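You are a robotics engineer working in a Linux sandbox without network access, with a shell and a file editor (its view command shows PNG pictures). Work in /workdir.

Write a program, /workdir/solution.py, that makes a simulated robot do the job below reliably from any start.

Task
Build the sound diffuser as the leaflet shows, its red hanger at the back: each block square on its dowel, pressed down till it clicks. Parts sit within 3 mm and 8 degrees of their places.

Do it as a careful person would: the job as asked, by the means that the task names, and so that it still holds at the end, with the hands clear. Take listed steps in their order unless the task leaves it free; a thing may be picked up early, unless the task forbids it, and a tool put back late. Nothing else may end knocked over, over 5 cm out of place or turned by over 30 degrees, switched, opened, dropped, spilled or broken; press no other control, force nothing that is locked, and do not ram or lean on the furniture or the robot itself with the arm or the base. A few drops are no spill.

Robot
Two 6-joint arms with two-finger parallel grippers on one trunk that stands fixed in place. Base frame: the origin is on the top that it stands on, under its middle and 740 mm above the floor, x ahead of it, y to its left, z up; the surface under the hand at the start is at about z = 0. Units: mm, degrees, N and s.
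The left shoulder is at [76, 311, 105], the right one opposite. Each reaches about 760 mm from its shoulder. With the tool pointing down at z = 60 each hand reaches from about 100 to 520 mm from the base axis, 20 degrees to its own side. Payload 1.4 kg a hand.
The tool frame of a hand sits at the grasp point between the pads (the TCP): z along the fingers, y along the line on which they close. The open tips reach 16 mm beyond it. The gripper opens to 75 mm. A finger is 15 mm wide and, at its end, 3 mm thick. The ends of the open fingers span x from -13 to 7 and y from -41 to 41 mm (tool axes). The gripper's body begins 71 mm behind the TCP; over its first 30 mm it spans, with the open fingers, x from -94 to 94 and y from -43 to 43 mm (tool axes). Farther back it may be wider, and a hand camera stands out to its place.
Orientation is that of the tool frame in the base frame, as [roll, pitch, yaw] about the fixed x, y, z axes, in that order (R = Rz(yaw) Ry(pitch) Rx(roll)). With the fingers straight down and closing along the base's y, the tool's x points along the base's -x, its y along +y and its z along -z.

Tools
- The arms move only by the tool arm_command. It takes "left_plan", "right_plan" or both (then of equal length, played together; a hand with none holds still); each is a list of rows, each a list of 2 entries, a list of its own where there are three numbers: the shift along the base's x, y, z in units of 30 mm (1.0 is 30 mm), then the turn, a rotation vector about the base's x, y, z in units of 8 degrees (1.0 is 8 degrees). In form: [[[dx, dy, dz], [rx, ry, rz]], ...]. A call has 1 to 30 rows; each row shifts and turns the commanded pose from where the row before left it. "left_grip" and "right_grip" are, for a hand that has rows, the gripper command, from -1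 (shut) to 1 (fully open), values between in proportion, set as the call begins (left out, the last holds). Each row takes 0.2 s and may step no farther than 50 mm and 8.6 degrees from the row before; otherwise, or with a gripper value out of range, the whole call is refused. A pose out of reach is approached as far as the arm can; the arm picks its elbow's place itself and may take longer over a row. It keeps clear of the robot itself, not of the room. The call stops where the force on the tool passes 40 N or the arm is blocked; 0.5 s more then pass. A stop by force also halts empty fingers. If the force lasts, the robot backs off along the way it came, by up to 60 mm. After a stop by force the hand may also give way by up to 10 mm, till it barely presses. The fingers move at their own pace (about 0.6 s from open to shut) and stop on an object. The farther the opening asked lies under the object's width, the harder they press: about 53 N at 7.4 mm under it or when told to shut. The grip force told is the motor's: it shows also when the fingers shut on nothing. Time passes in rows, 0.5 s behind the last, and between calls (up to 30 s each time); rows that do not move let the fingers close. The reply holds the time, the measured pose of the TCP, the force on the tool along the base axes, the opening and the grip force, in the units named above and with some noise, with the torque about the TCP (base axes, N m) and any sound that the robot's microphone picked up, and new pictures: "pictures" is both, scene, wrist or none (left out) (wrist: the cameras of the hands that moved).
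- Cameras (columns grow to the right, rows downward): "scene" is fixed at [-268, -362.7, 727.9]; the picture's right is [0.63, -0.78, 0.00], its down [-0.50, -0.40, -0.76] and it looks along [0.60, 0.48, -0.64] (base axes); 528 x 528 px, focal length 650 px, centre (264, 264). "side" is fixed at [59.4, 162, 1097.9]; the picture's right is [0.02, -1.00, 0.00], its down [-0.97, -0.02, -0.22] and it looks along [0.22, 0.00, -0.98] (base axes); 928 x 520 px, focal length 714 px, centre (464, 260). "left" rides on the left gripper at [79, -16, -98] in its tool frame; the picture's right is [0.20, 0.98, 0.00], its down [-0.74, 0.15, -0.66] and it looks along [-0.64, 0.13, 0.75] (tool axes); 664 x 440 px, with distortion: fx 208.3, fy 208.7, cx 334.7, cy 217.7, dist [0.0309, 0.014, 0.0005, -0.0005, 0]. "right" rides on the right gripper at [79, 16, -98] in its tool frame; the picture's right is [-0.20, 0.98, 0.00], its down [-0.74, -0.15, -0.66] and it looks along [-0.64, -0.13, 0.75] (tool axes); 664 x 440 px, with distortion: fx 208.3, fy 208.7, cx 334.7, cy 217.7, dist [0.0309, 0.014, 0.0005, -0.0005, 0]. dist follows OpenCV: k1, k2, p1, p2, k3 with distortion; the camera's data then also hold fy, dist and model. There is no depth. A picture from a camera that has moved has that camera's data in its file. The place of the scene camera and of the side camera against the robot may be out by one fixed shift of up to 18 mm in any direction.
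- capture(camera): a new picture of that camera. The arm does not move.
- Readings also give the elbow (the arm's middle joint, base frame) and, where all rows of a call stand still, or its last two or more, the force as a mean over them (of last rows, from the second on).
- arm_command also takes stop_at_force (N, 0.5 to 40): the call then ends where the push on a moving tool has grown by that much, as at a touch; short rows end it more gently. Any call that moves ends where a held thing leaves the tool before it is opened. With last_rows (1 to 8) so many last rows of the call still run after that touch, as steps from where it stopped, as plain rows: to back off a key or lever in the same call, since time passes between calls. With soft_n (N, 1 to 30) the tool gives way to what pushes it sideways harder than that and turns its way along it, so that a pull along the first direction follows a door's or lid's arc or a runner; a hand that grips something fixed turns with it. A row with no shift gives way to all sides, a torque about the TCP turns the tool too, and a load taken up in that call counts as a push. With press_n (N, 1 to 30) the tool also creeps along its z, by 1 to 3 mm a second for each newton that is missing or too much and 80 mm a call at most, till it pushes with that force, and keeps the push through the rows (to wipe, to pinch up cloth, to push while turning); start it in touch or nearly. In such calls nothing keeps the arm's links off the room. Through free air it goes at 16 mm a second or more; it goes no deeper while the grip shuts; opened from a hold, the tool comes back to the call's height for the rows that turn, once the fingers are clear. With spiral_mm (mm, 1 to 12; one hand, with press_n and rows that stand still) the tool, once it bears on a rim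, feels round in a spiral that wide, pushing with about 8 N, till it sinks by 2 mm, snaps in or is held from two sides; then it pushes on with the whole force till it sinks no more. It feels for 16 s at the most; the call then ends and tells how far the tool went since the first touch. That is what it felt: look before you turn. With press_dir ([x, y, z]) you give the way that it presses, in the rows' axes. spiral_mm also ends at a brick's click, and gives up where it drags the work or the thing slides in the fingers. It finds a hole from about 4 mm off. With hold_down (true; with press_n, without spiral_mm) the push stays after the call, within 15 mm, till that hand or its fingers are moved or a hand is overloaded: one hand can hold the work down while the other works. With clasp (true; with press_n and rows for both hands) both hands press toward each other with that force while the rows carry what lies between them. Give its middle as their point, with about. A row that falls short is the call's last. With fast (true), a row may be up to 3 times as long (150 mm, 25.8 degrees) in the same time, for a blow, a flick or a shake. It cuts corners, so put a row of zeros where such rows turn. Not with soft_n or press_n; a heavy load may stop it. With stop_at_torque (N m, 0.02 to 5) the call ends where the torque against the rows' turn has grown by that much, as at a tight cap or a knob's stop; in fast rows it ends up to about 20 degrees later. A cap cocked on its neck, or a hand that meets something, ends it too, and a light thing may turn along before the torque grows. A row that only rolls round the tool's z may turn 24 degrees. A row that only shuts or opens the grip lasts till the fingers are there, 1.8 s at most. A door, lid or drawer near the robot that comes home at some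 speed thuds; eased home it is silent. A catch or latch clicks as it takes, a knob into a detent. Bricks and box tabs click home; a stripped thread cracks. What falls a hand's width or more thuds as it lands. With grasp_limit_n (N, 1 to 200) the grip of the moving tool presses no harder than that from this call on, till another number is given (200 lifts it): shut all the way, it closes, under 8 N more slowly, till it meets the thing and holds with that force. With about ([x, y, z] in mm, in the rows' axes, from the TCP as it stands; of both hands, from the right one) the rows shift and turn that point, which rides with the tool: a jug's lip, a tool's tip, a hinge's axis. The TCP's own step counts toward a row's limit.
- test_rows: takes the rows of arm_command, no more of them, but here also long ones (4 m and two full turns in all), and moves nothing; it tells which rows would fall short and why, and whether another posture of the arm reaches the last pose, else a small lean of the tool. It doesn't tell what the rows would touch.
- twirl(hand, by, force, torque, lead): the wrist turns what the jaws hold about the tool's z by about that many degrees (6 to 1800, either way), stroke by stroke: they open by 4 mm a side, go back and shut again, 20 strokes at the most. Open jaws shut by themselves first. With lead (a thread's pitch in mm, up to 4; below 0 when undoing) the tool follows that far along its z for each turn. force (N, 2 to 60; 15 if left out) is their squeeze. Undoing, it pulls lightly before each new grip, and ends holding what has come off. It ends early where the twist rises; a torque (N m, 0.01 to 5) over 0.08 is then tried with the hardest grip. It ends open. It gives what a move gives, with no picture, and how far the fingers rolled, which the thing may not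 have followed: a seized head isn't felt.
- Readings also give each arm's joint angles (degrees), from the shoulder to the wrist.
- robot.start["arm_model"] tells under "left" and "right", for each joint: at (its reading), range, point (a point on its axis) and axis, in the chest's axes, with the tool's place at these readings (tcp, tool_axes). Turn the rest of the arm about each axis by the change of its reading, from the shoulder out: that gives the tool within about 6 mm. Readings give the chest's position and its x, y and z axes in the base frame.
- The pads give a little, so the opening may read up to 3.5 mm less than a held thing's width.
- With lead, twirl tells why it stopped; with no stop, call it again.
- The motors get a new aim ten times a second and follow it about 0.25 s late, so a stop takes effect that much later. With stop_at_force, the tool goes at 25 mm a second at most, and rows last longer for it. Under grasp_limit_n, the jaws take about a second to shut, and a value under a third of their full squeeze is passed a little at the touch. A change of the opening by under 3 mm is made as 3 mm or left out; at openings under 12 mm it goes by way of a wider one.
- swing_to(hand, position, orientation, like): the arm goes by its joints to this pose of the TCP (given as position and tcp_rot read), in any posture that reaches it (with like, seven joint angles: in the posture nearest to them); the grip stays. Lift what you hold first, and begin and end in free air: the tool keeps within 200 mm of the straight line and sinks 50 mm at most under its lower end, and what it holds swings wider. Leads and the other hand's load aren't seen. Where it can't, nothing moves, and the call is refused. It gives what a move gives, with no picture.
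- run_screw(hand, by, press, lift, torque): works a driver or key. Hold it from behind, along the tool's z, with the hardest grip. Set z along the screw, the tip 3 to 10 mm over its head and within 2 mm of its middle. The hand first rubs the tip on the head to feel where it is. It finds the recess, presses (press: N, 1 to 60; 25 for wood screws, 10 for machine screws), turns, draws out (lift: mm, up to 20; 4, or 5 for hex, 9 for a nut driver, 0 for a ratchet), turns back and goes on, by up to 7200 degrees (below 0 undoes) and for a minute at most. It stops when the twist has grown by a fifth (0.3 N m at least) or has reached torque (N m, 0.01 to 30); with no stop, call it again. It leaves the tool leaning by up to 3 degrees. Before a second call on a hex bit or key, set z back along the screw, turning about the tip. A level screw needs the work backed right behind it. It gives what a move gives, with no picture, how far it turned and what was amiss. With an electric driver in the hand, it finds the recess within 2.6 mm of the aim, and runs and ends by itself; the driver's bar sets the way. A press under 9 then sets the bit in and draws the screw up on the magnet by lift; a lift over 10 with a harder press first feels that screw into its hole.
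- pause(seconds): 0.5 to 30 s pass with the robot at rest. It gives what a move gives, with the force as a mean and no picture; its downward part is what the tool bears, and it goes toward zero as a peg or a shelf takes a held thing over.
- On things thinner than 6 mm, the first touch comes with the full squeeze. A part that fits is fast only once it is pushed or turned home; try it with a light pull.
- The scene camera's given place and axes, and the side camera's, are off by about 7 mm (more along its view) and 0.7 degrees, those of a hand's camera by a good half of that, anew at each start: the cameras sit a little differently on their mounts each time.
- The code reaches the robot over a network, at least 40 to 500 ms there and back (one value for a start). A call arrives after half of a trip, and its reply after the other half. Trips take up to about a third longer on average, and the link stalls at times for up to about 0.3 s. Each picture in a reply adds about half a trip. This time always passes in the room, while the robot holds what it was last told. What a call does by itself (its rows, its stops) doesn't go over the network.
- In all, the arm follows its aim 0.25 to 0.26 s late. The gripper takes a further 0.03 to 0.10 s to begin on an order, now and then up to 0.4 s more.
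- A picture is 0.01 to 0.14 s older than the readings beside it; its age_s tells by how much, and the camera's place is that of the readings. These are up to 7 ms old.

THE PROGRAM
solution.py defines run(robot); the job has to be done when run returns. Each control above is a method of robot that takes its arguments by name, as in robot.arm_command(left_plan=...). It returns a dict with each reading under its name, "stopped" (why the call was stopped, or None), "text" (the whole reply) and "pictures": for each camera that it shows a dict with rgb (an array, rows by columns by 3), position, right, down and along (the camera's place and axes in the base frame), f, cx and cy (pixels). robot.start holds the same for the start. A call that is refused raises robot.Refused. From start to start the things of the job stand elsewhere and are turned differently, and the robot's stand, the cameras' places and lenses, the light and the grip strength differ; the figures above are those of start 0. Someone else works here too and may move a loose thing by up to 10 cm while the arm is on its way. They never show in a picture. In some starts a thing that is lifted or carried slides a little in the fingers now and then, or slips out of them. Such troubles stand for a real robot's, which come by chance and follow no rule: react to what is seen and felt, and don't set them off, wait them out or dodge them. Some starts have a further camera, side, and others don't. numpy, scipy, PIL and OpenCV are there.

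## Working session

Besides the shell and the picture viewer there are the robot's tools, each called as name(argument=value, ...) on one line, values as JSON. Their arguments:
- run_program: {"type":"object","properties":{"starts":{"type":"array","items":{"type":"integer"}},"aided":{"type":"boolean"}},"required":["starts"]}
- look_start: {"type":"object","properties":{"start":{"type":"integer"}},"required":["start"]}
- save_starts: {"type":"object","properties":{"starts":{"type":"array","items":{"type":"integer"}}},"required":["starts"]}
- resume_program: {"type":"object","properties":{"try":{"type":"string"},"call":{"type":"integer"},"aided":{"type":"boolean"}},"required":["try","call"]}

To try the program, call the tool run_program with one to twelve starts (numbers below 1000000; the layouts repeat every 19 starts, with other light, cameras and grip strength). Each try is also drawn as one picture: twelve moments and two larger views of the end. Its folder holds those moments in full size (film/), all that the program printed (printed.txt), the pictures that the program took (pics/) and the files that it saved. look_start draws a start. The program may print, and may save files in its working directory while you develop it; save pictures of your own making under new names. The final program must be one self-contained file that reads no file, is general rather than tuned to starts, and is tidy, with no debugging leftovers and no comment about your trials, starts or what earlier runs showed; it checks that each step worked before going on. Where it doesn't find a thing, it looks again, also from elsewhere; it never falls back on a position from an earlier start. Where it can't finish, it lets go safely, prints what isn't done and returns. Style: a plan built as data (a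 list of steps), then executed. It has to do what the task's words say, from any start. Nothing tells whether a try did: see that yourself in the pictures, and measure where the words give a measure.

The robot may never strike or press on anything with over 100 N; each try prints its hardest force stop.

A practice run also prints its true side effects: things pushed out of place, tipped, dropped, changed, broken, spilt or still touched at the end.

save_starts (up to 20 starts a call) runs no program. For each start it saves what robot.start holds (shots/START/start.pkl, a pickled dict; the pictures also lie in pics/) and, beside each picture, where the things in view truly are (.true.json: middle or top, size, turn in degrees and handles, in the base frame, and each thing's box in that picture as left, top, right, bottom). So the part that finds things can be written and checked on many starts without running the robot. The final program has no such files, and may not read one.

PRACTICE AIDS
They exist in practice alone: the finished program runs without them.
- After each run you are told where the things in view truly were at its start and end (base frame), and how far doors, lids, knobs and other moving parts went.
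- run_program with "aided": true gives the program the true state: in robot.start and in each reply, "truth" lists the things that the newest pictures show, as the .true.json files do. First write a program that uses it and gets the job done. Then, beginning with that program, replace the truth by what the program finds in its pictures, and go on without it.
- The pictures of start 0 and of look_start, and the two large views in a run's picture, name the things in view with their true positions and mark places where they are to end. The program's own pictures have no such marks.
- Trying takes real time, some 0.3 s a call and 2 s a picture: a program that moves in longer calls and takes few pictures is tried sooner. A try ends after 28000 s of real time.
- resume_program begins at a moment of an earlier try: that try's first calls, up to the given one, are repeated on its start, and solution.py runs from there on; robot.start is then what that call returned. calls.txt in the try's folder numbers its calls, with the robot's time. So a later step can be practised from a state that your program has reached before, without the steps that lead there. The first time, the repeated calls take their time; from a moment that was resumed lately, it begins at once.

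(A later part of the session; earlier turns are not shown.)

```bash
cd /workdir && cat src/1_geometry.py src/2_pictures.py
```

```text
"""Builds the sound diffuser: turns the panel's hanger to the back, then sets the blocks on their
dowels in the leaflet's order.

The hands' cameras do all the seeing. One filter fits the outlines of the panel and the blocks to
each picture and so learns both where the things are and how far each arm is from its readings.
Lengths are in mm, angles in degrees, poses are 4 x 4 matrices in the base frame.
"""
import itertools
from functools import lru_cache

import cv2
import numpy as np
from scipy.ndimage import gaussian_filter1d, maximum_filter1d
from scipy.spatial.transform import Rotation

# ---------------------------------------------------------------------------------- the product

HEIGHT = {"cream": 30.0, "orange": 50.0, "blue": 70.0, "brown": 90.0}
WIDTH = 40.0
LEAFLET = (  # seen from above, the hanger beyond the first row
    ("blue", "cream", "brown", "orange", "blue", "cream"),
    ("orange", "brown", "cream", "blue", "cream", "brown"),
    ("brown", "cream", "blue", "orange", "brown", "orange"),
)
HEADING = -90.0  # of the panel's rows when its hanger is at the back
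PITCH = 42.0
PANEL_HALF = np.array([133.0, 70.0])  # its own axes: x along the rows, y toward the hanger
UNDERSIDE, FLOOR, RIM_TOP, DOWEL_TOP = 4.4, 14.0, 20.0, 27.6
RIM_WIDTH, DOWEL_RADIUS = 5.85, 3.7
HANGER = np.array([[-21.6, 70.0, 4.0], [21.6, 97.6, 6.0]])
SLOTS = tuple(itertools.product(range(3), range(6)))


def slot_place(slot):
    return np.array([(slot[1] - 2.5) * PITCH, (1 - slot[0]) * PITCH, 0.0])


# ------------------------------------------------------------------------------------- geometry

X, Y, Z = np.eye(3)
CORNERS = np.array(list(itertools.product((-1.0, 1.0), repeat=3)))


def rigid(p=(0, 0, 0), R=np.eye(3)):
    p, R = np.asarray(p, float), np.asarray(R, float)
    T = np.zeros(np.broadcast_shapes(p.shape[:-1], R.shape[:-2]) + (4, 4))
    T[..., :3, :3], T[..., :3, 3], T[..., 3, 3] = R, p, 1
    return T


def spin(axis, angle):
    """Rotation about the x (0), y (1) or z (2) axis."""
    a = np.radians(np.asarray(angle, float))
    i, j = (axis + 1) % 3, (axis + 2) % 3
    R = np.zeros(a.shape + (3, 3))
    R[..., axis, axis] = 1
    R[..., i, i] = R[..., j, j] = np.cos(a)
    R[..., j, i], R[..., i, j] = np.sin(a), -np.sin(a)
    return R


def turn(vector):
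    return Rotation.from_rotvec(vector, degrees=True).as_matrix()


def rotvec(R):
    return Rotation.from_matrix(R).as_rotvec(degrees=True)


def flip(M):
    return np.swapaxes(M, -1, -2)


def inv(T):
    R = flip(T[..., :3, :3])
    return rigid(-(R @ T[..., :3, 3, None])[..., 0], R)


def apply(T, points):
    return points @ flip(T[..., :3, :3]) + (T[..., None, :3, 3] if T.ndim > 2 else T[:3, 3])


def about(twist, centre):
    """The motion that turns by twist[3:] about centre and shifts by twist[:3]."""
    R = turn(twist[..., 3:])
    return rigid(centre - R @ centre + twist[..., :3], R)


def norm(v):
    return np.linalg.norm(v, axis=-1)


def gap(A, B):
    """The shift and turn that lead from pose A to pose B."""
    return np.concatenate([B[..., :3, 3] - A[..., :3, 3], rotvec(B[..., :3, :3] @ flip(A[..., :3, :3]))], -1)


def heading(T):
    return np.degrees(np.arctan2(T[1, 0], T[0, 0]))


def wrap(angle, period=360):
    return (angle + period / 2) % period - period / 2


def box_distance(points, pose, half):
    """Signed distance of points from a box."""
    d = np.abs((points - pose[:3, 3]) @ pose[:3, :3]) - half
    return norm(np.maximum(d, 0)) + np.minimum(d.max(-1), 0)


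# ------------------------------------------------------------------------------------- the arms

HANDS = ("left", "right")
SIDE = {"left": 1, "right": -1}
BASE = {hand: np.array([60.0, 300.0 * SIDE[hand], 105.0]) for hand in HANDS}
LINKS = np.array([[0, 0, 0], [20, 0, 0], [0, 0, 264], [245, 0, 60], [74, 0, 0], [0, 0, 0.0]])
AXES = (2, 1, 1, 1, 2, 0)
FLANGE = rigid((166.3, 0, -44), spin(1, 90))
LIMITS = np.array([[-96, 96], [-88, 118], [-68, 85], [-88, 88], [-88, 88], [-118, 118.0]])
MOUNT = {"left": rigid((78.7, -16.1, -98), turn((-34.3, -28.0, 74.7))),
         "right": rigid((78.7, 16.3, -98), turn((-29.5, -36.2, 96.8)))}
OPEN = 75.0
PAD = np.array([1.0, 0.0, 10.0])  # the middle of the grip, in the tool's frame


def tool_pose(p, yaw=0.0, tilt=0.0, roll=0.0):
    """Fingers down, closing across the direction yaw and pointing that way by tilt."""
    return rigid(p, spin(2, yaw) @ spin(1, 180 - np.asarray(tilt, float)) @ spin(0, roll))


def frames(hand, q):
    """The frames of the six joints and of the tool."""
    T, chain = rigid(BASE[hand]), []
    for i, axis in enumerate(AXES):
        T = T @ rigid(LINKS[i], spin(axis, q[..., i]))
        chain.append(T)
    return chain + [T @ FLANGE]


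def fk(hand, q):
    return frames(hand, q)[-1]


def ik(hand, T):
    """Joint angles for tool poses, elbow up; NaN out of reach."""
    F = T @ inv(FLANGE)
    w = F[..., :3, 3] - BASE[hand]
    swing = np.arctan2(w[..., 1], w[..., 0])
    R = spin(2, -np.degrees(swing)) @ F[..., :3, :3]
    pitch = np.arctan2(-R[..., 2, 0], R[..., 0, 0])
    upper, fore, wrist = norm(LINKS[2:5])
    r = norm(w[..., :2]) - LINKS[1, 0] - wrist * np.cos(pitch)
    z = w[..., 2] + wrist * np.sin(pitch)
    d = np.hypot(r, z)
    with np.errstate(invalid="ignore"):
        shoulder = np.arctan2(r, z) - np.arccos((upper ** 2 + d ** 2 - fore ** 2) / (2 * upper * d))
        elbow = np.arccos((d ** 2 - upper ** 2 - fore ** 2) / (2 * upper * fore))
    elbow = elbow - np.arctan2(LINKS[3, 0], LINKS[3, 2])
    return np.degrees(np.stack([swing, shoulder, elbow, pitch - shoulder - elbow,
                                np.arcsin(np.clip(R[..., 1, 0], -1, 1)),
                                np.arctan2(-R[..., 1, 2], R[..., 1, 1])], -1))


def slack(q):
    """How far the joints are from their ends."""
    return np.nan_to_num(np.minimum(q - LIMITS[:, 0], LIMITS[:, 1] - q).min(-1), nan=-99.0)


def joint_twists(hand, q, centre):
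    """Shift of centre and turn of the tool for one degree of each joint (6 x 6)."""
    chain = frames(hand, q)
    axes = np.array([T[:3, axis] for T, axis in zip(chain, AXES)])
    points = np.array([T[:3, 3] for T in chain[:6]])
    return np.hstack([np.radians(np.cross(axes, centre - points)), axes]).T


def finger_points(width):
    """Points on both fingers (2 x n x 3): triangular plates that thicken toward the hand."""
    points = []
    for z, far, thick in ((16, -2, 3), (9, -9, 4.5), (2, -16, 6.5), (-6, -24, 10), (-16, -34, 15),
                          (-28, -48, 21), (-40, -67, 27), (-50, -92, 31), (-70, -92, 31)):
        for x in np.linspace(8, far, 2 + int((8 - far) / 14)):
            points += [(x, width / 2, z), (x, width / 2 + thick, z)]
    return np.array([points, points]) * np.array([[[1, 1, 1]], [[1, -1, 1]]])


# ------------------------------------------------------------------------------------- pictures

# Each material's shades as Gaussians over log green, log red/green and log green/blue, taken
# against the table top: weight, mean, and the upper triangle of the inverse covariance's root.
SHADES = (
#SHADES
)
MATERIALS = tuple(dict.fromkeys(shade[0] for shade in SHADES))


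def tones(rgb):
    r, g, b = cv2.split(np.log(cv2.GaussianBlur(rgb.astype(np.float32), (0, 0), 0.8) + 2))
    return np.dstack([g, r - g, g - b])


def table_tone(tone, before=None):
    """The tone of the lit table top, the least red of the bright and nearly grey things in view."""
    t = tone[:260:3, ::3].reshape(-1, 3)
    t = t[(t[:, 0] > 3.6) & (t[:, 1] > -0.25) & (t[:, 1] < 0.22) & (t[:, 2] > 0.02) & (t[:, 2] < 0.5)]
    if before is not None:
        t = t[(abs(t[:, 1] - before[1]) < 0.07) & (abs(t[:, 0] - before[0]) < 0.7)]
        if len(t) < 1500:
            return before
    t = t[abs(t[:, 1] - np.percentile(t[:, 1], 25)) < 0.04]
    return np.median(t[t[:, 0] >= np.median(t[:, 0])], axis=0)


def shares(image):
    """An image of values from 0 to 1, packed into bytes."""
    return cv2.convertScaleAbs(np.float32(image), alpha=255)


def classify(tone):
    """For each material, how likely each pixel shows it."""
    odds = {name: 0 for name in MATERIALS}
    for name, weight, mean, root in SHADES:
        U = np.zeros((3, 3), np.float32)
        U[np.triu_indices(3)] = root
        d = cv2.transform(tone, np.c_[U, -U @ np.float32(mean)])
        odds[name] = odds[name] + weight * U.diagonal().prod() * (1 + cv2.transform(d * d, np.ones((1, 3))) / 8) ** -5.5
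    total = sum(odds.values()) + 0.002
    return {name: shares(value / total) for name, value in odds.items()}


def sample(image, pixels):
    """The image's values at any array of pixel positions; 0 outside it."""
    flat = pixels.reshape(-1, 2)
    grid = np.zeros((len(flat) // 1000 + 1, 1000, 2), np.float32)
    grid.reshape(-1, 2)[:len(flat)] = flat
    values = cv2.remap(image, grid, None, cv2.INTER_LINEAR) / np.float32(255 if image.dtype == np.uint8 else 1)
    return values.reshape((-1,) + image.shape[2:])[:len(flat)].reshape(pixels.shape[:-1] + image.shape[2:])


class View:
    """A picture from a hand's camera, with the joint readings and opening that go with it."""

    def __init__(self, picture, hand, q, width, white):
        self.hand, self.q, self.width = hand, q, width
        self.focal = np.float32([picture["f"], picture["fy"]])
        self.centre = np.float32([picture["cx"], picture["cy"]])
        self.lens = [float(k) for k in picture["dist"]]
        self.image = cv2.GaussianBlur(picture["rgb"].astype(np.float32), (0, 0), 0.6)
        tone = tones(picture["rgb"])
        self.white = table_tone(tone, white)
        self.shows = classify(tone - self.white)
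        self.pose = self.clear = None
        self.blurs = {}

    def place(self, tool, mount):
        """Sets the camera's pose and masks out the gripper."""
        self.pose = tool @ mount
        mask = np.zeros(self.image.shape[:2], np.uint8)
        body = np.array([[x, y, z] for x in (12, -90) for y in (-50, 50) for z in (-66, -135)], float)
        for part in (*finger_points(self.width), body):
            fill(mask, self.pixels(apply(inv(mount), part)))
        mask[[0, -1]] = mask[:, [0, -1]] = 1
        self.clear = shares(1 - cv2.dilate(mask, np.ones((7, 7), np.uint8)))

    def pixels(self, points):
        """Where points given in the camera's frame show."""
        k1, k2, p1, p2, k3 = self.lens
        depth = np.maximum(points[..., 2], 1)
        x, y = points[..., 0] / depth, points[..., 1] / depth
        r = np.minimum(x * x + y * y, 6)
        bent = np.stack([x * k + 2 * p1 * x * y + p2 * (r + 2 * x * x),
                         y * k + p1 * (r + 2 * y * y) + 2 * p2 * x * y], -1)
        return np.clip(bent * self.focal + self.centre, -3000, 3000)

    def project(self, points):
        return self.pixels((points - self.pose[:3, 3]) @ self.pose[:3, :3])

    def sees(self, points):
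        return sample(self.clear, self.project(points)) > 0.99

    def blurred(self, material, sigma):
        key = material, 2 ** round(np.log2(max(sigma, 1)))
        if key not in self.blurs:
            self.blurs[key] = cv2.GaussianBlur(self.shows[material], (0, 0), key[1])
        return self.blurs[key]


def fill(mask, pixels):
    cv2.fillConvexPoly(mask, cv2.convexHull(np.round(pixels).astype(np.int32)), 1)


# Edges are rows of: a point, the normals of the two faces that meet there, material, kind.
SOLID, BRIGHT = 0, 1  # the edge of a box; the border of a lit patch within the same material


def edge_rows(points, first, second, material, kind=SOLID):
    rows = np.zeros((len(points), 11))
    rows[:, :3], rows[:, 3:6], rows[:, 6:9], rows[:, 9:] = points, first, second, (MATERIALS.index(material), kind)
    return rows


def box_edges(half, material, spacing):
    rows = []
    for along, s, t in itertools.product(range(3), (-1, 1), (-1, 1)):
        d, first, second = np.roll(np.eye(3), -along, axis=0) * [[1], [s], [t]]
        count = max(2, round(2 * half[along] / spacing))
        steps = ((np.arange(count) + 0.5) / count * 2 - 1)[:, None]
        rows.append(edge_rows((first + second + d * steps) * half, first, second, material))
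    return np.vstack(rows)


def moved_edges(T, edges):
    R = T[:3, :3]
    return np.hstack([apply(T, edges[:, :3]), edges[:, 3:6] @ R.T, edges[:, 6:9] @ R.T, edges[:, 9:]])


def block_half(colour):
    return np.array([WIDTH, WIDTH, HEIGHT[colour]]) / 2


@lru_cache(None)
def block_edges(colour, spacing=5.0):
    return box_edges(block_half(colour), colour, spacing)


@lru_cache(None)
def panel_edges():
    board = np.r_[PANEL_HALF, (RIM_TOP - UNDERSIDE) / 2]
    inner = box_edges(board - (RIM_WIDTH, RIM_WIDTH, 0), "wood", 6.0)
    inner = inner[inner[:, 2] > board[2] - 0.1]
    inner[:, 3:9] *= (-1, -1, 1, -1, -1, 1)
    inner[:, 10] = BRIGHT
    rows = [moved_edges(rigid(Z * (RIM_TOP - board[2])), np.vstack([box_edges(board, "wood", 6.0), inner]))]
    hanger = moved_edges(rigid(HANGER.mean(0)), box_edges((HANGER[1] - HANGER[0]) / 2, "red", 12.0))
    rows.append(hanger[hanger[:, 1] > HANGER[0, 1] + 1])
    ring = spin(2, np.arange(0, 360, 36)) @ X
    for slot in SLOTS:
        rows.append(edge_rows(slot_place(slot) + ring * DOWEL_RADIUS + Z * DOWEL_TOP, ring, Z, "wood", BRIGHT))
    return np.vstack(rows)


def hidden(points, eye, boxes):
    """Which points lie behind one of the boxes."""
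    result = np.zeros(len(points), bool)
    for pose, half in boxes:
        start = (points - pose[:3, 3]) @ pose[:3, :3]
        ray = (eye - points) @ pose[:3, :3] + 1e-9
        a, b = (half - 0.3 - start) / ray, (0.3 - half - start) / ray
        enter, leave = np.minimum(a, b).max(1), np.maximum(a, b).min(1)
        result |= (enter < leave) & (leave > 0) & (enter < 1)
    return result


def visible_edges(view, edges, boxes):
    """The edge points that the view shows, and which of them lie on an outline."""
    sight = view.pose[:3, 3] - edges[:, :3]
    sight /= norm(sight)[:, None]
    first, second = (sight * edges[:, 3:6]).sum(1), (sight * edges[:, 6:9]).sum(1)
    keep = (np.maximum(first, second) > 0) & view.sees(edges[:, :3])
    outline = (first * second < 0) & (edges[:, 10] == SOLID)
    keep &= outline | (np.minimum(first, second) > 0.15)
    keep[keep] = ~hidden(edges[keep, :3], view.pose[:3, 3], boxes)
    return edges[keep], outline[keep]


def match_edges(view, edges, outline, reach):
    """Searches across each edge point; gives the pixel offset, its gradient in space, and the match's worth."""
    points, out = edges[:, :3], edges[:, 3:6] + edges[:, 6:9]
    here = view.project(points)
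    slope = np.stack([view.project(points + axis * 0.1) - here for axis in (X, Y, Z)], -1) * 10
    along = (slope @ np.cross(edges[:, 3:6], edges[:, 6:9])[..., None])[..., 0]
    along /= norm(along)[:, None] + 1e-9
    across = along[:, ::-1] * (1, -1)
    gradient = (across[:, None] @ slope)[:, 0]
    bright = edges[:, 10] == BRIGHT
    sign = np.sign((gradient * np.where(bright[:, None], edges[:, 3:6] + edges[:, 6:9] - Z, out)).sum(1))[:, None]
    across, gradient = across * sign, gradient * sign
    steps = np.arange(-reach - 2.5, reach + 2.6, 0.5)
    line = here[:, None] + across[:, None] * steps[:, None]
    colour = sum(sample(view.image, line + along[:, None] * k) for k in (-1.2, 0, 1.2)) / 3
    own = np.zeros(line.shape[:2], np.float32)
    for index in np.unique(edges[:, 9]).astype(int):
        rows = edges[:, 9] == index
        own[rows] = sample(view.shows[MATERIALS[index]], line[rows])
    change = colour[:, 5:-3] - colour[:, 3:-5]
    level = colour[:, 4:-4] + 8
    light = change.mean(-1)
    hue = norm(change - level * (light / level.mean(-1))[..., None])
    strength = np.where(bright[:, None], np.maximum(-light, 0), np.hypot(light, 2 * hue))
    inside, outside = own[:, :-8], own[:, 8:]
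    either = np.where(edges[:, 9, None] == MATERIALS.index("cream"), 0.5, 0.05)  # its shaded sides look like wood
    fitting = np.where(outline[:, None], inside * (1.15 - outside), inside * outside + either * (inside + outside))
    contrast = strength / level.mean(-1)
    worth = (fitting * contrast ** 2 / (contrast ** 2 + 0.06 ** 2))[:, 1:-1]
    before, peak, after = strength[:, :-2], strength[:, 1:-1], strength[:, 2:]
    worth = worth * (peak >= before) * (peak > after)
    offset = steps[5:-5] + 0.25 * (before - after) / np.minimum(before - 2 * peak + after, -1e-6)
    best = np.arange(len(edges)), np.argmax(worth * np.exp(-(steps[5:-5] / reach) ** 2), 1)
    worth = np.minimum(worth[best], 1)
    return np.where(worth > 0, offset[best], 0), gradient, worth


def outline_contrast(view, edges, motions, depth):
    """For each motion of an outline, how well it parts its material from the rest."""
    total = np.zeros(len(motions))
    to_camera = (inv(view.pose) @ motions).astype(np.float32)
    scale = view.focal[0] / np.median(norm(edges[:, :3] - view.pose[:3, 3]))
    for index in np.unique(edges[:, 9]).astype(int):
        rows = edges[edges[:, 9] == index].astype(np.float32)
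        out = (rows[:, 3:6] + rows[:, 6:9]) * depth
        inner, outer = (view.pixels(apply(to_camera, rows[:, :3] + s * out)) for s in (-1, 1))
        shows = view.blurred(MATERIALS[index], 0.5 * depth * scale)
        total += ((sample(shows, inner) - sample(shows, outer) - 0.2) * sample(view.clear, inner)
                  * sample(view.clear, outer)).sum(1)
    return total


def seek(outlines, centre, covariance, rng, tries=300):
    """The twist about centre that lays outlines (pairs of view and edges) best on their pictures."""
    root = np.linalg.cholesky(covariance + 1e-6 * np.eye(6))
    points = np.vstack([edges[:, :3] for _, edges in outlines])
    spread = np.sqrt(np.trace(covariance[:3, :3]) / 3) + np.radians(
        np.sqrt(np.trace(covariance[3:, 3:]) / 3)) * np.median(norm(points - centre))
    mean, shape = np.zeros(6), np.eye(6)
    for _ in range(int(np.clip(4 + 2.2 * np.log2(spread), 4, 14))):
        draws = mean + rng.normal(size=(tries, 6)) @ np.linalg.cholesky(shape).T
        draws[0] = mean
        motions = about(draws @ root.T, centre)
        depth = np.clip(spread * 0.8, 2, 10)
        score = sum(outline_contrast(view, edges[::1 + len(edges) // 250], motions, depth) for view, edges in outlines)
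        best = draws[np.argsort(0.15 * norm(draws) ** 2 - score)[:tries // 12]]
        mean, shape = best.mean(0), 0.35 * shape + 0.65 * np.cov(best.T)
        spread *= 0.75
    return root @ mean


FACE = np.stack([*np.meshgrid(*[np.arange(-14.0, 15)] * 2), np.zeros((29, 29))], -1)


def hole_size(eyes, face, boxes):
    """For cameras at eyes, how many pixels wide a hole in this end face (z outward) would look."""
    sight = eyes - face[:3, 3]
    size = 1700 * sight @ face[:3, 2] / norm(sight) ** 2
    for point in apply(face, FACE[4::20, 4::20].reshape(-1, 3)):
        size[hidden(np.tile(point, (len(eyes), 1)), eyes, boxes)] = 0
    return size


def hole_evidence(view, face, colour, boxes):
    """Above 0 if the end face shows the dark spot of a hole, below 0 if it is plain."""
    size, points = hole_size(view.pose[None, :3, 3], face, boxes)[0], apply(face, FACE)
    if size < 1.4 or not view.sees(points[4:-4, 4:-4]).all():
        return 0.0
    pixels, ring = view.project(points), norm(FACE) > 7
    if sample(view.shows[colour], pixels)[ring].mean() < 0.8:
        return 0.0
    patch = np.log(sample(view.image, pixels).sum(-1) + 6)
    x, y = FACE[..., 0], FACE[..., 1]
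    shading = np.stack([x ** 0, x, y, x * x, x * y, y * y], -1)
    dark = cv2.GaussianBlur(shading @ np.linalg.lstsq(shading[ring], patch[ring], rcond=None)[0] - patch, (0, 0), 1.5)
    grain = dark[ring].std()
    evidence = np.clip((dark[norm(FACE) <= 2.5].max() - 0.1 - grain) / (0.03 + grain), -3, 4)
    return evidence * min(size / (2 if evidence > 0 else 4), 1) ** 2


def end_faces(pose, colour):
    """The frames of a block's bottom and top, z outward."""
    return pose @ rigid(np.outer((-1, 1), Z) * HEIGHT[colour] / 2, spin(0, (180, 0)))


def slide_seen(view, mount, pose, colour):
    """Checks a held block's corners along a line between the fingers; gives its new pose if it has slid."""
    eye, angles = mount[:3, 3], np.arange(-70, -2, 0.2)
    rays = (eye + 130 * spin(1, angles)[:, :, 2])[:, None] + np.outer(np.linspace(-9, 9, 19) - 0.75 * eye[1], Y)
    pixels = view.pixels(apply(inv(mount), rays))
    tone = np.log(sample(view.image, pixels).mean(1) + 8)
    step = norm(gaussian_filter1d(tone, 1.5, 0, 1) - gaussian_filter1d(tone, 6, 0, 1))
    inside = 0.16 * np.cumsum(sample(view.shows[colour], pixels).mean(1) - 0.45)
    corners = apply(pose, CORNERS * block_half(colour))
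    corners = corners[corners[:, 1].argsort()[4:]] - PAD

    def best(centre, reach, count, blur, usual):
        slides = centre + np.stack(np.meshgrid(*[np.linspace(-1, 1, count)] * 3), -1).reshape(-1, 3) * reach
        points = corners @ flip(spin(1, slides[:, 2])) + PAD - eye
        x, z = points[..., 0] + slides[:, :1], points[..., 2] + slides[:, 1:2]
        order = np.arctan2(x, z).argsort(1)
        seen, far = (np.take_along_axis(v, order, 1).T for v in (np.degrees(np.arctan2(x, z)), np.hypot(x, z)))
        crease = np.where(far[1] < far[2], seen[1], seen[2])
        shown = (np.minimum(far[1], far[2]) < (far[0] + far[3]) / 2) & (crease > seen[0] + 1) & (crease < seen[3] - 1)
        sharp = np.minimum(np.log1p((maximum_filter1d(step, blur) / 0.012) ** 2), 4)
        score = (np.interp(seen[0], angles, sharp - inside) + np.interp(seen[3], angles, sharp + inside)
                 + np.where(shown, np.minimum(np.interp(crease, angles, sharp), 2.5), 1) - 0.5 * norm(slides / usual) ** 2)
        return score.max(), slides[score.argmax()]

    steady, _ = best(0, (3, 3, 1.5), 21, 1, (1, 1, 0.5))
    slid, (x, z, angle) = best(best(0, (20, 20, 40), 41, 7, (8, 8, 16))[1], (3, 3, 4), 25, 1, (8, 8, 16))
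    return about(np.array([x, 0, z, 0, angle, 0]), PAD) @ pose if slid > steady + 3 else None


def finger_tips(views):
    """Pixels of the two open fingertips: what stays dark through all these views."""
    grey = np.percentile([view.image[140:260, 220:460].mean(-1) for view in views], 80, axis=0)
    tips = []
    for u, v in views[0].pixels(apply(inv(MOUNT[views[0].hand]), FINGER_TIPS)) - (220, 140):
        left, top = max(int(u) - 18, 0), max(int(v) - 18, 0)
        patch = cv2.resize(grey[top:int(v) + 26, left:int(u) + 18], None, fx=4, fy=4)
        dark = patch < (np.percentile(patch, 4) + np.median(patch[:50])) / 2
        count, labels, stats, _ = cv2.connectedComponentsWithStats(dark.astype(np.uint8))
        if count < 2:
            return None
        rows, columns = np.nonzero(labels == 1 + stats[1:, cv2.CC_STAT_AREA].argmax())
        tips.append((np.array([columns[rows < rows.min() + 6].mean(), rows.min()]) - 1.5) / 4 + (left + 220, top + 140))
    return np.array(tips)
```

```bash
cd /workdir && cat src/3_world.py
```

```text
# ------------------------------------------------------------------------------- what is where

FINGER_TIPS = np.array([[7.0, 38.8, 16.0], [7.0, -38.8, 16.0]])
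WORK_AREA = np.array([[110.0, -470.0], [560.0, 790.0]])
ARM_DOUBT = [1.5, 1.5, 1.5, 2.5, 2.5, 3.0] + [3.0] * 3 + [0.4] * 3  # joint offsets, camera mount
PLAY = [0.15, 0.12, 0.15, 0.2, 0.2, 0.2]  # what changes in the joints from one pose to the next


class Thing:
    """The panel or a block. A block's z runs from its hole to its top."""

    def __init__(self, colour, index):
        self.colour, self.span = colour, slice(index, index + 6)
        self.pose = None  # in the base frame; in the tool's frame while a hand holds it
        self.hand = self.slot = None
        self.home = False  # pressed down on its dowel
        self.sure = 0.0  # the evidence that the hole is at -z
        self.last = None  # where it was when it got lost
        self.alarms = 0  # how often a look has cast doubt on its place
        self.misses = 0  # how often it has failed to go onto a dowel
        self.askew = False  # its place between the fingers is known only roughly


def lever(point, axes, centre):
    """Turns a twist about point, given in axes, into a twist about centre in the base frame."""
    M = np.kron(np.eye(2), axes)
    M[:3, 3:] = np.radians(np.cross(axes.T, centre - point)).T
    return M


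class World:
    """A Kalman filter over the arms' errors and the poses of the panel and the blocks."""

    def __init__(self):
        self.panel = Thing("wood", 36)
        colours = [colour for row in LEAFLET for colour in row]
        self.blocks = [Thing(colour, 42 + 6 * i) for i, colour in enumerate(colours)]
        self.arm = {hand: 18 * i for i, hand in enumerate(HANDS)}
        self.errors = {hand: np.zeros(18) for hand in HANDS}
        self.cov = np.diag(np.square((ARM_DOUBT + PLAY) * 2 + [1.0] * 114))
        self.rng = np.random.default_rng(0)

    def offset(self, hand):
        return self.errors[hand][:6] + self.errors[hand][12:]

    def tool(self, hand, q):
        return fk(hand, q + self.offset(hand))

    def mount(self, hand):
        return about(self.errors[hand][6:12], MOUNT[hand][:3, 3]) @ MOUNT[hand]

    def place_view(self, view):
        view.place(self.tool(view.hand, view.q), self.mount(view.hand))

    def loose(self):
        return [b for b in self.blocks if b.pose is not None and b.slot is None and b.hand is None]

    def missing(self):
        return [b for b in self.blocks if b.pose is None and b.slot is None]

    def lost(self):
        return [t for t in [self.panel] + self.blocks if t.pose is None and t.slot is None and t.last is not None]

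    def held(self, hand):
        return next((b for b in self.blocks if b.hand == hand), None)

    def seated(self):
        return {b.slot: b for b in self.blocks if b.slot is not None}

    def seat(self, slot):
        """A block's pose on the panel, in the panel's frame."""
        return rigid(slot_place(slot) + Z * (FLOOR + HEIGHT[LEAFLET[slot[0]][slot[1]]] / 2))

    def on_dowel(self, block, slot):
        """Whether a block that seems loose has slid down the dowel of a free slot of its colour."""
        if block.slot is not None or slot in self.seated() or LEAFLET[slot[0]][slot[1]] != block.colour:
            return False
        pose = inv(self.panel.pose @ self.seat(slot)) @ block.pose
        return norm(pose[:3, 3]) < 7 and abs(pose[2, 2]) > 0.99 and abs(wrap(heading(pose), 90)) < 6

    def located(self, thing, view):
        return self.tool(view.hand, view.q) @ thing.pose if thing.hand else thing.pose

    def block_pose(self, block, view):
        """Where a block is while the view is taken; None if that isn't known."""
        if block.slot is not None:
            return None if self.panel.pose is None else self.panel.pose @ self.seat(block.slot)
        return self.located(block, view) if block.hand in (None, view.hand) else None

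    def panel_boxes(self, pose):
        return [(pose @ rigid(Z * (FLOOR + UNDERSIDE) / 2), np.r_[PANEL_HALF, (FLOOR - UNDERSIDE) / 2])] + [
            (pose @ self.seat(slot), block_half(b.colour)) for slot, b in self.seated().items()]

    def boxes(self, view):
        """All that may hide something from the view."""
        boxes = [] if self.panel.pose is None else self.panel_boxes(self.panel.pose)
        blocks = self.loose() + [b for b in self.blocks if b.hand == view.hand]
        return boxes + [(self.located(b, view), block_half(b.colour)) for b in blocks]

    def shape(self, thing):
        if thing is not self.panel:
            return block_edges(thing.colour)
        return np.vstack([panel_edges()] + [moved_edges(self.seat(slot), block_edges(b.colour, 8.0))
                                            for slot, b in self.seated().items()])

    def shown(self, view, thing):
        edges = moved_edges(self.located(thing, view), self.shape(thing))
        return visible_edges(view, edges, self.boxes(view))

    def reset(self, thing, pose, doubt):
        """Gives a thing a new pose that owes nothing to earlier pictures."""
        thing.pose = pose
        self.restart(thing.span, doubt)

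    def lose(self, thing, where):
        thing.pose = thing.hand = thing.slot = None
        thing.last = where * (1, 1, 0)

    def restart(self, span, doubt):
        self.cov[span], self.cov[:, span] = 0, 0
        self.cov[span, span] = np.diag(np.square(doubt))

    def loosen(self, thing, doubt):
        self.cov[thing.span, thing.span] += np.diag(np.square(doubt))

    def forget_play(self, hand):
        self.errors[hand][12:] = 0
        self.restart(slice(self.arm[hand] + 12, self.arm[hand] + 18), PLAY)

    def shift(self, step):
        for hand, start in self.arm.items():
            self.errors[hand] += step[start:start + 18]
        for thing in [self.panel] + self.blocks:
            if thing.pose is not None:
                thing.pose = about(step[thing.span], thing.pose[:3, 3]) @ thing.pose

    def sensitivity(self, view, thing, centre):
        """How the thing (None: the room) twists about centre, against the camera, with each unknown."""
        S, start = np.zeros((6, len(self.cov))), self.arm[view.hand]
        axes = self.tool(view.hand, view.q)[:3, :3]
        S[:, start + 6:start + 12] = -lever(view.pose[:3, 3], axes, centre)
        if thing is not None:
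            S[:, thing.span] = lever(self.located(thing, view)[:3, 3], axes if thing.hand else np.eye(3), centre)
        if thing is None or not thing.hand:
            joints = joint_twists(view.hand, view.q + self.offset(view.hand), centre)
            S[:, start:start + 6] = S[:, start + 12:start + 18] = -joints
        return S

    def constrain(self, H, residual, sigma):
        gain = self.cov @ H.T @ np.linalg.inv(H @ self.cov @ H.T + np.diag(np.square(sigma)))
        self.shift(gain @ residual)
        self.cov = self.cov - gain @ H @ self.cov

    def learn_mount(self, views):
        """Ties the camera's place on the hand to where it sees the fingertips."""
        view, seen = views[0], finger_tips(views)

        def tips(error):
            mount = about(error, MOUNT[view.hand][:3, 3]) @ MOUNT[view.hand]
            return view.pixels(apply(inv(mount), FINGER_TIPS)).ravel()

        error, start = self.errors[view.hand][6:12], self.arm[view.hand] + 6
        if seen is None or abs(norm(seen[0] - seen[1]) / norm(np.subtract(*tips(error).reshape(2, 2))) - 1) > 0.12:
            return
        H = np.zeros((4, len(self.cov)))
        H[:, start:start + 6] = np.transpose([tips(error + e) - tips(error) for e in np.eye(6)])
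        self.constrain(H, seen.ravel() - tips(error), [0.8] * 4)

    def coarse_step(self, view, things, whose):
        """A wide search for the twist of things, ascribed to one of them or (None) to the camera."""
        self.place_view(view)
        edges = [e[outline] for e, outline in (self.shown(view, thing) for thing in things)]
        if sum(map(len, edges)) < 12:
            return np.zeros(len(self.cov))
        edges = np.vstack(edges)
        centre = np.median(edges[:, :3], axis=0)
        S = self.sensitivity(view, whose, centre)
        spread = S @ self.cov @ S.T + 1e-3 * np.eye(6)
        step = self.cov @ S.T @ np.linalg.solve(spread, seek([(view, edges)], centre, 2 * spread, self.rng))
        self.shift(step)
        return step

    def absorb(self, view, things, sought=()):
        """Fits things to the view and takes in what it tells; the sought ones may be farther off."""
        self.forget_play(view.hand)
        step = np.zeros(len(self.cov))
        steady = [t for t in things if t not in sought and not t.hand]
        if steady:
            step += self.coarse_step(view, steady, None)
        for thing in sought:
            step += self.coarse_step(view, [thing], thing)
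        for reach in (4.0, 3.0, 2.0, 2.0):
            self.place_view(view)
            A, b = np.zeros_like(self.cov), np.zeros(len(step))
            for thing in things:
                edges, outline = self.shown(view, thing)
                if len(edges) < 6:
                    continue
                offset, gradient, worth = match_edges(view, edges, outline, reach)
                centre = edges[:, :3].mean(0)
                J = np.hstack([gradient, np.radians(np.cross(edges[:, :3] - centre, gradient))])
                weight = worth / (1 + (offset * 3 / reach) ** 2) / np.maximum(1, 0.8 * norm(gradient)) ** 2
                S = self.sensitivity(view, thing, centre)
                A += S.T @ (J.T * weight) @ J @ S
                b += S.T @ (J.T * weight) @ offset
            posterior = np.linalg.solve(np.eye(len(step)) + self.cov @ A, self.cov)
            better = posterior @ (b + A @ step)
            self.shift(better - step)
            step = better
        self.cov = (posterior + posterior.T) / 2
        self.place_view(view)

    def agreement(self, view, thing):
        """How many points of the thing's outline the view should show, and the share that it does."""
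        edges, outline = self.shown(view, thing)
        if outline.sum() < 6:
            return 0, 0.0
        offset, _, worth = match_edges(view, edges[outline], outline[outline], 2.0)
        return int(outline.sum()), float(np.mean((abs(offset) < 1.3) & (worth > 0.08)))

    def distance(self, view, thing):
        return norm(self.located(thing, view)[:3, 3] - view.pose[:3, 3])

    def contradicted(self, view, thing):
        count, share = self.agreement(view, thing)
        near = self.distance(view, thing) < (400 if thing is self.panel else 300)
        return near and count >= 12 and share < 0.55

    def observe(self, view, sought=()):
        """Takes in a view. Gives the things that it doesn't show where they were, nor near by."""
        self.place_view(view)
        blocks, load = [b for b in self.loose() if self.distance(view, b) < 450], self.held(view.hand)
        if load:
            slid = slide_seen(view, self.mount(view.hand), load.pose, load.colour)
            if slid is not None:
                load.pose, load.askew = slid, True
            self.loosen(load, [0.4, 0, 0.4, 0, 0.3, 0])
            blocks += [load] * (not load.askew)
        things = blocks + [self.panel] * (self.panel.pose is not None)
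        before = self.state()
        self.absorb(view, things, sought)
        odd = [thing for thing in things if thing is not load and self.contradicted(view, thing)]
        if odd:
            self.restore(before)
            self.absorb(view, [t for t in things if t not in odd], [t for t in sought if t not in odd])
        gone = [thing for thing in odd if not self.refit(view, thing)]
        for block in blocks:
            if block not in gone:
                self.read_hole(view, block)
        return gone

    def refit(self, view, thing):
        """Seeks a thing that has shifted a little."""
        before, best = self.state(), (0.7, None)
        for scale in (0.3, 1, 1):
            self.loosen(thing, scale * np.array((10, 10, 0, 0, 0, 10)))
            (count, share), state = self.trial(view, thing)
            self.restore(before)
            if count >= 10 and share > best[0]:
                best = share, state
            if best[0] > 0.85:
                break
        self.restore(best[1] or before)
        self.place_view(view)
        return best[1] is not None

    def read_hole(self, view, block):
        """Weighs which end of the block has the hole, and turns its frame round if it is the other."""
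        bottom, top = (hole_evidence(view, face, block.colour, self.boxes(view))
                       for face in end_faces(self.located(block, view), block.colour))
        block.sure = min(block.sure + bottom - top, 6.0)
        if block.sure < 0:
            block.pose, block.sure = block.pose @ rigid(R=spin(0, 180)), -block.sure

    def colour_seen(self, view, block):
        """The share of a block's upper face that shows its colour; 1 if that is out of sight."""
        pose, half = self.block_pose(block, view), block_half(block.colour)
        up = np.eye(3)[abs(pose[2, :3]).argmax()]
        inside = np.stack(np.meshgrid(*[np.linspace(-0.7, 0.7, 4)] * 3), -1).reshape(-1, 3)
        points = apply(pose, (inside * (1 - up) + up * np.sign(pose[2, :3])) * half)
        points = points[view.sees(points) & ~hidden(points, view.pose[:3, 3], self.boxes(view))]
        return sample(view.shows[block.colour], view.project(points)).mean() if len(points) > 32 else 1.0

    def panel_guesses(self, views, count=4):
        """Poses at which the views show a board of the panel's size with a red hanger."""
        cell = 4.0
        xs, ys = (np.arange(low - 150, high + 150, cell) for low, high in WORK_AREA.T)
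        grid = np.stack([*np.meshgrid(xs, ys), np.full((len(ys), len(xs)), FLOOR)], -1)
        pixels = [view.project(grid) for view in views]
        seen = [sample(view.clear, p) * np.exp(-(norm(grid - view.pose[:3, 3]) / 330) ** 4) for view, p in zip(views, pixels)]
        top = {m: (sum(sample(v.shows[m], p) * s for v, p, s in zip(views, pixels, seen))
                   / (sum(seen) + 0.02)).astype(np.float32) for m in MATERIALS}
        solid = top["wood"] + bool(self.seated()) * sum(top[colour] for colour in HEIGHT)
        offsets = np.stack(np.meshgrid(*[np.arange(-44, 45) * cell] * 2), -1)
        scores = []
        yaws = np.arange(0, 360, 6)
        for yaw in yaws:
            local = offsets @ spin(2, yaw)[:2, :2]
            edge = (abs(local) - PANEL_HALF).max(-1)
            hanger = (abs(local - HANGER.mean(0)[:2]) < (34, 22)).all(-1)
            parts = ((solid - top["table"], edge < -4), (top["table"] - solid, (edge > 6) & (edge < 24)),
                     (2 * top["red"], hanger))
            scores.append(sum(cv2.filter2D(image, -1, (part / part.sum()).astype(np.float32)) for image, part in parts))
        scores, guesses = np.array(scores), []
        for _ in range(count):
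            k, j, i = np.unravel_index(scores.argmax(), scores.shape)
            guesses.append(rigid((xs[i], ys[j], 0), spin(2, yaws[k])))
            scores[abs(wrap(yaws - yaws[k])) < 30, max(j - 10, 0):j + 11, max(i - 10, 0):i + 11] = -9
        return guesses

    def trial(self, view, thing):
        """Tries to fit the thing to the view; gives its agreement and the state that would result."""
        before = self.state()
        self.absorb(view, [thing], [thing])
        result = self.agreement(view, thing), self.state()
        self.restore(before)
        return result

    def state(self):
        things = [self.panel] + self.blocks
        return self.cov.copy(), {hand: e.copy() for hand, e in self.errors.items()}, [t.pose for t in things]

    def restore(self, state):
        self.cov, self.errors = state[0].copy(), {hand: e.copy() for hand, e in state[1].items()}
        for thing, pose in zip([self.panel] + self.blocks, state[2]):
            thing.pose = pose

    def lock_on(self, views, tries=3):
        """The best fit of the panel among the views nearest to it, as its worth and its state."""
        def size(view):
            self.place_view(view)
            edges, outline = self.shown(view, self.panel)
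            return (1 / norm(edges[outline, :3] - view.pose[:3, 3])).sum()

        results = [self.trial(view, self.panel) for view in sorted(views, key=size, reverse=True)[:tries]]
        return max(((share * min(count / 80, 1), state) for (count, share), state in results), key=lambda r: r[0])

    def find_panel(self, views):
        for view in views:
            self.place_view(view)
        results = []
        for guess in self.panel_guesses(views):
            self.reset(self.panel, guess, [12, 12, 0.1, 0.03, 0.03, 4])
            worth, state = self.lock_on(views, 2)
            before = self.state()
            self.restore(state)
            results.append((worth * min(1, 0.4 + self.hanger_seen(views)), state))
            self.restore(before)
            if results[-1][0] > 0.75:
                break
        worth, state = max(results, key=lambda r: r[0])
        if worth < 0.55:
            self.panel.pose = None
            return False
        self.restore(state)
        return True

    def hanger_seen(self, views):
        """The share of red where the hanger should show; 1 if it is nowhere in sight."""
        points = apply(self.panel.pose, HANGER.mean(0) + np.array([[x, y, 2] for x in (-13, 13) for y in (0, 7)]))
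        shares = []
        for view in views:
            self.place_view(view)
            if (view.sees(points) & ~hidden(points, view.pose[:3, 3], self.boxes(view))).all():
                shares.append(sample(view.shows["red"], view.project(points)).mean())
        return max(shares, default=1.0)

    def calibrate(self, views):
        """Learns an arm's errors from its views of the panel, the nearest first."""
        worth, state = self.lock_on(views)
        if worth < 0.5:
            return False
        self.restore(state)
        for view in sorted(views, key=lambda v: norm(v.pose[:2, 3] - self.panel.pose[:2, 3])):
            (count, share), state = self.trial(view, self.panel)
            if count > 40 and share > 0.6:
                self.restore(state)
        return True
```

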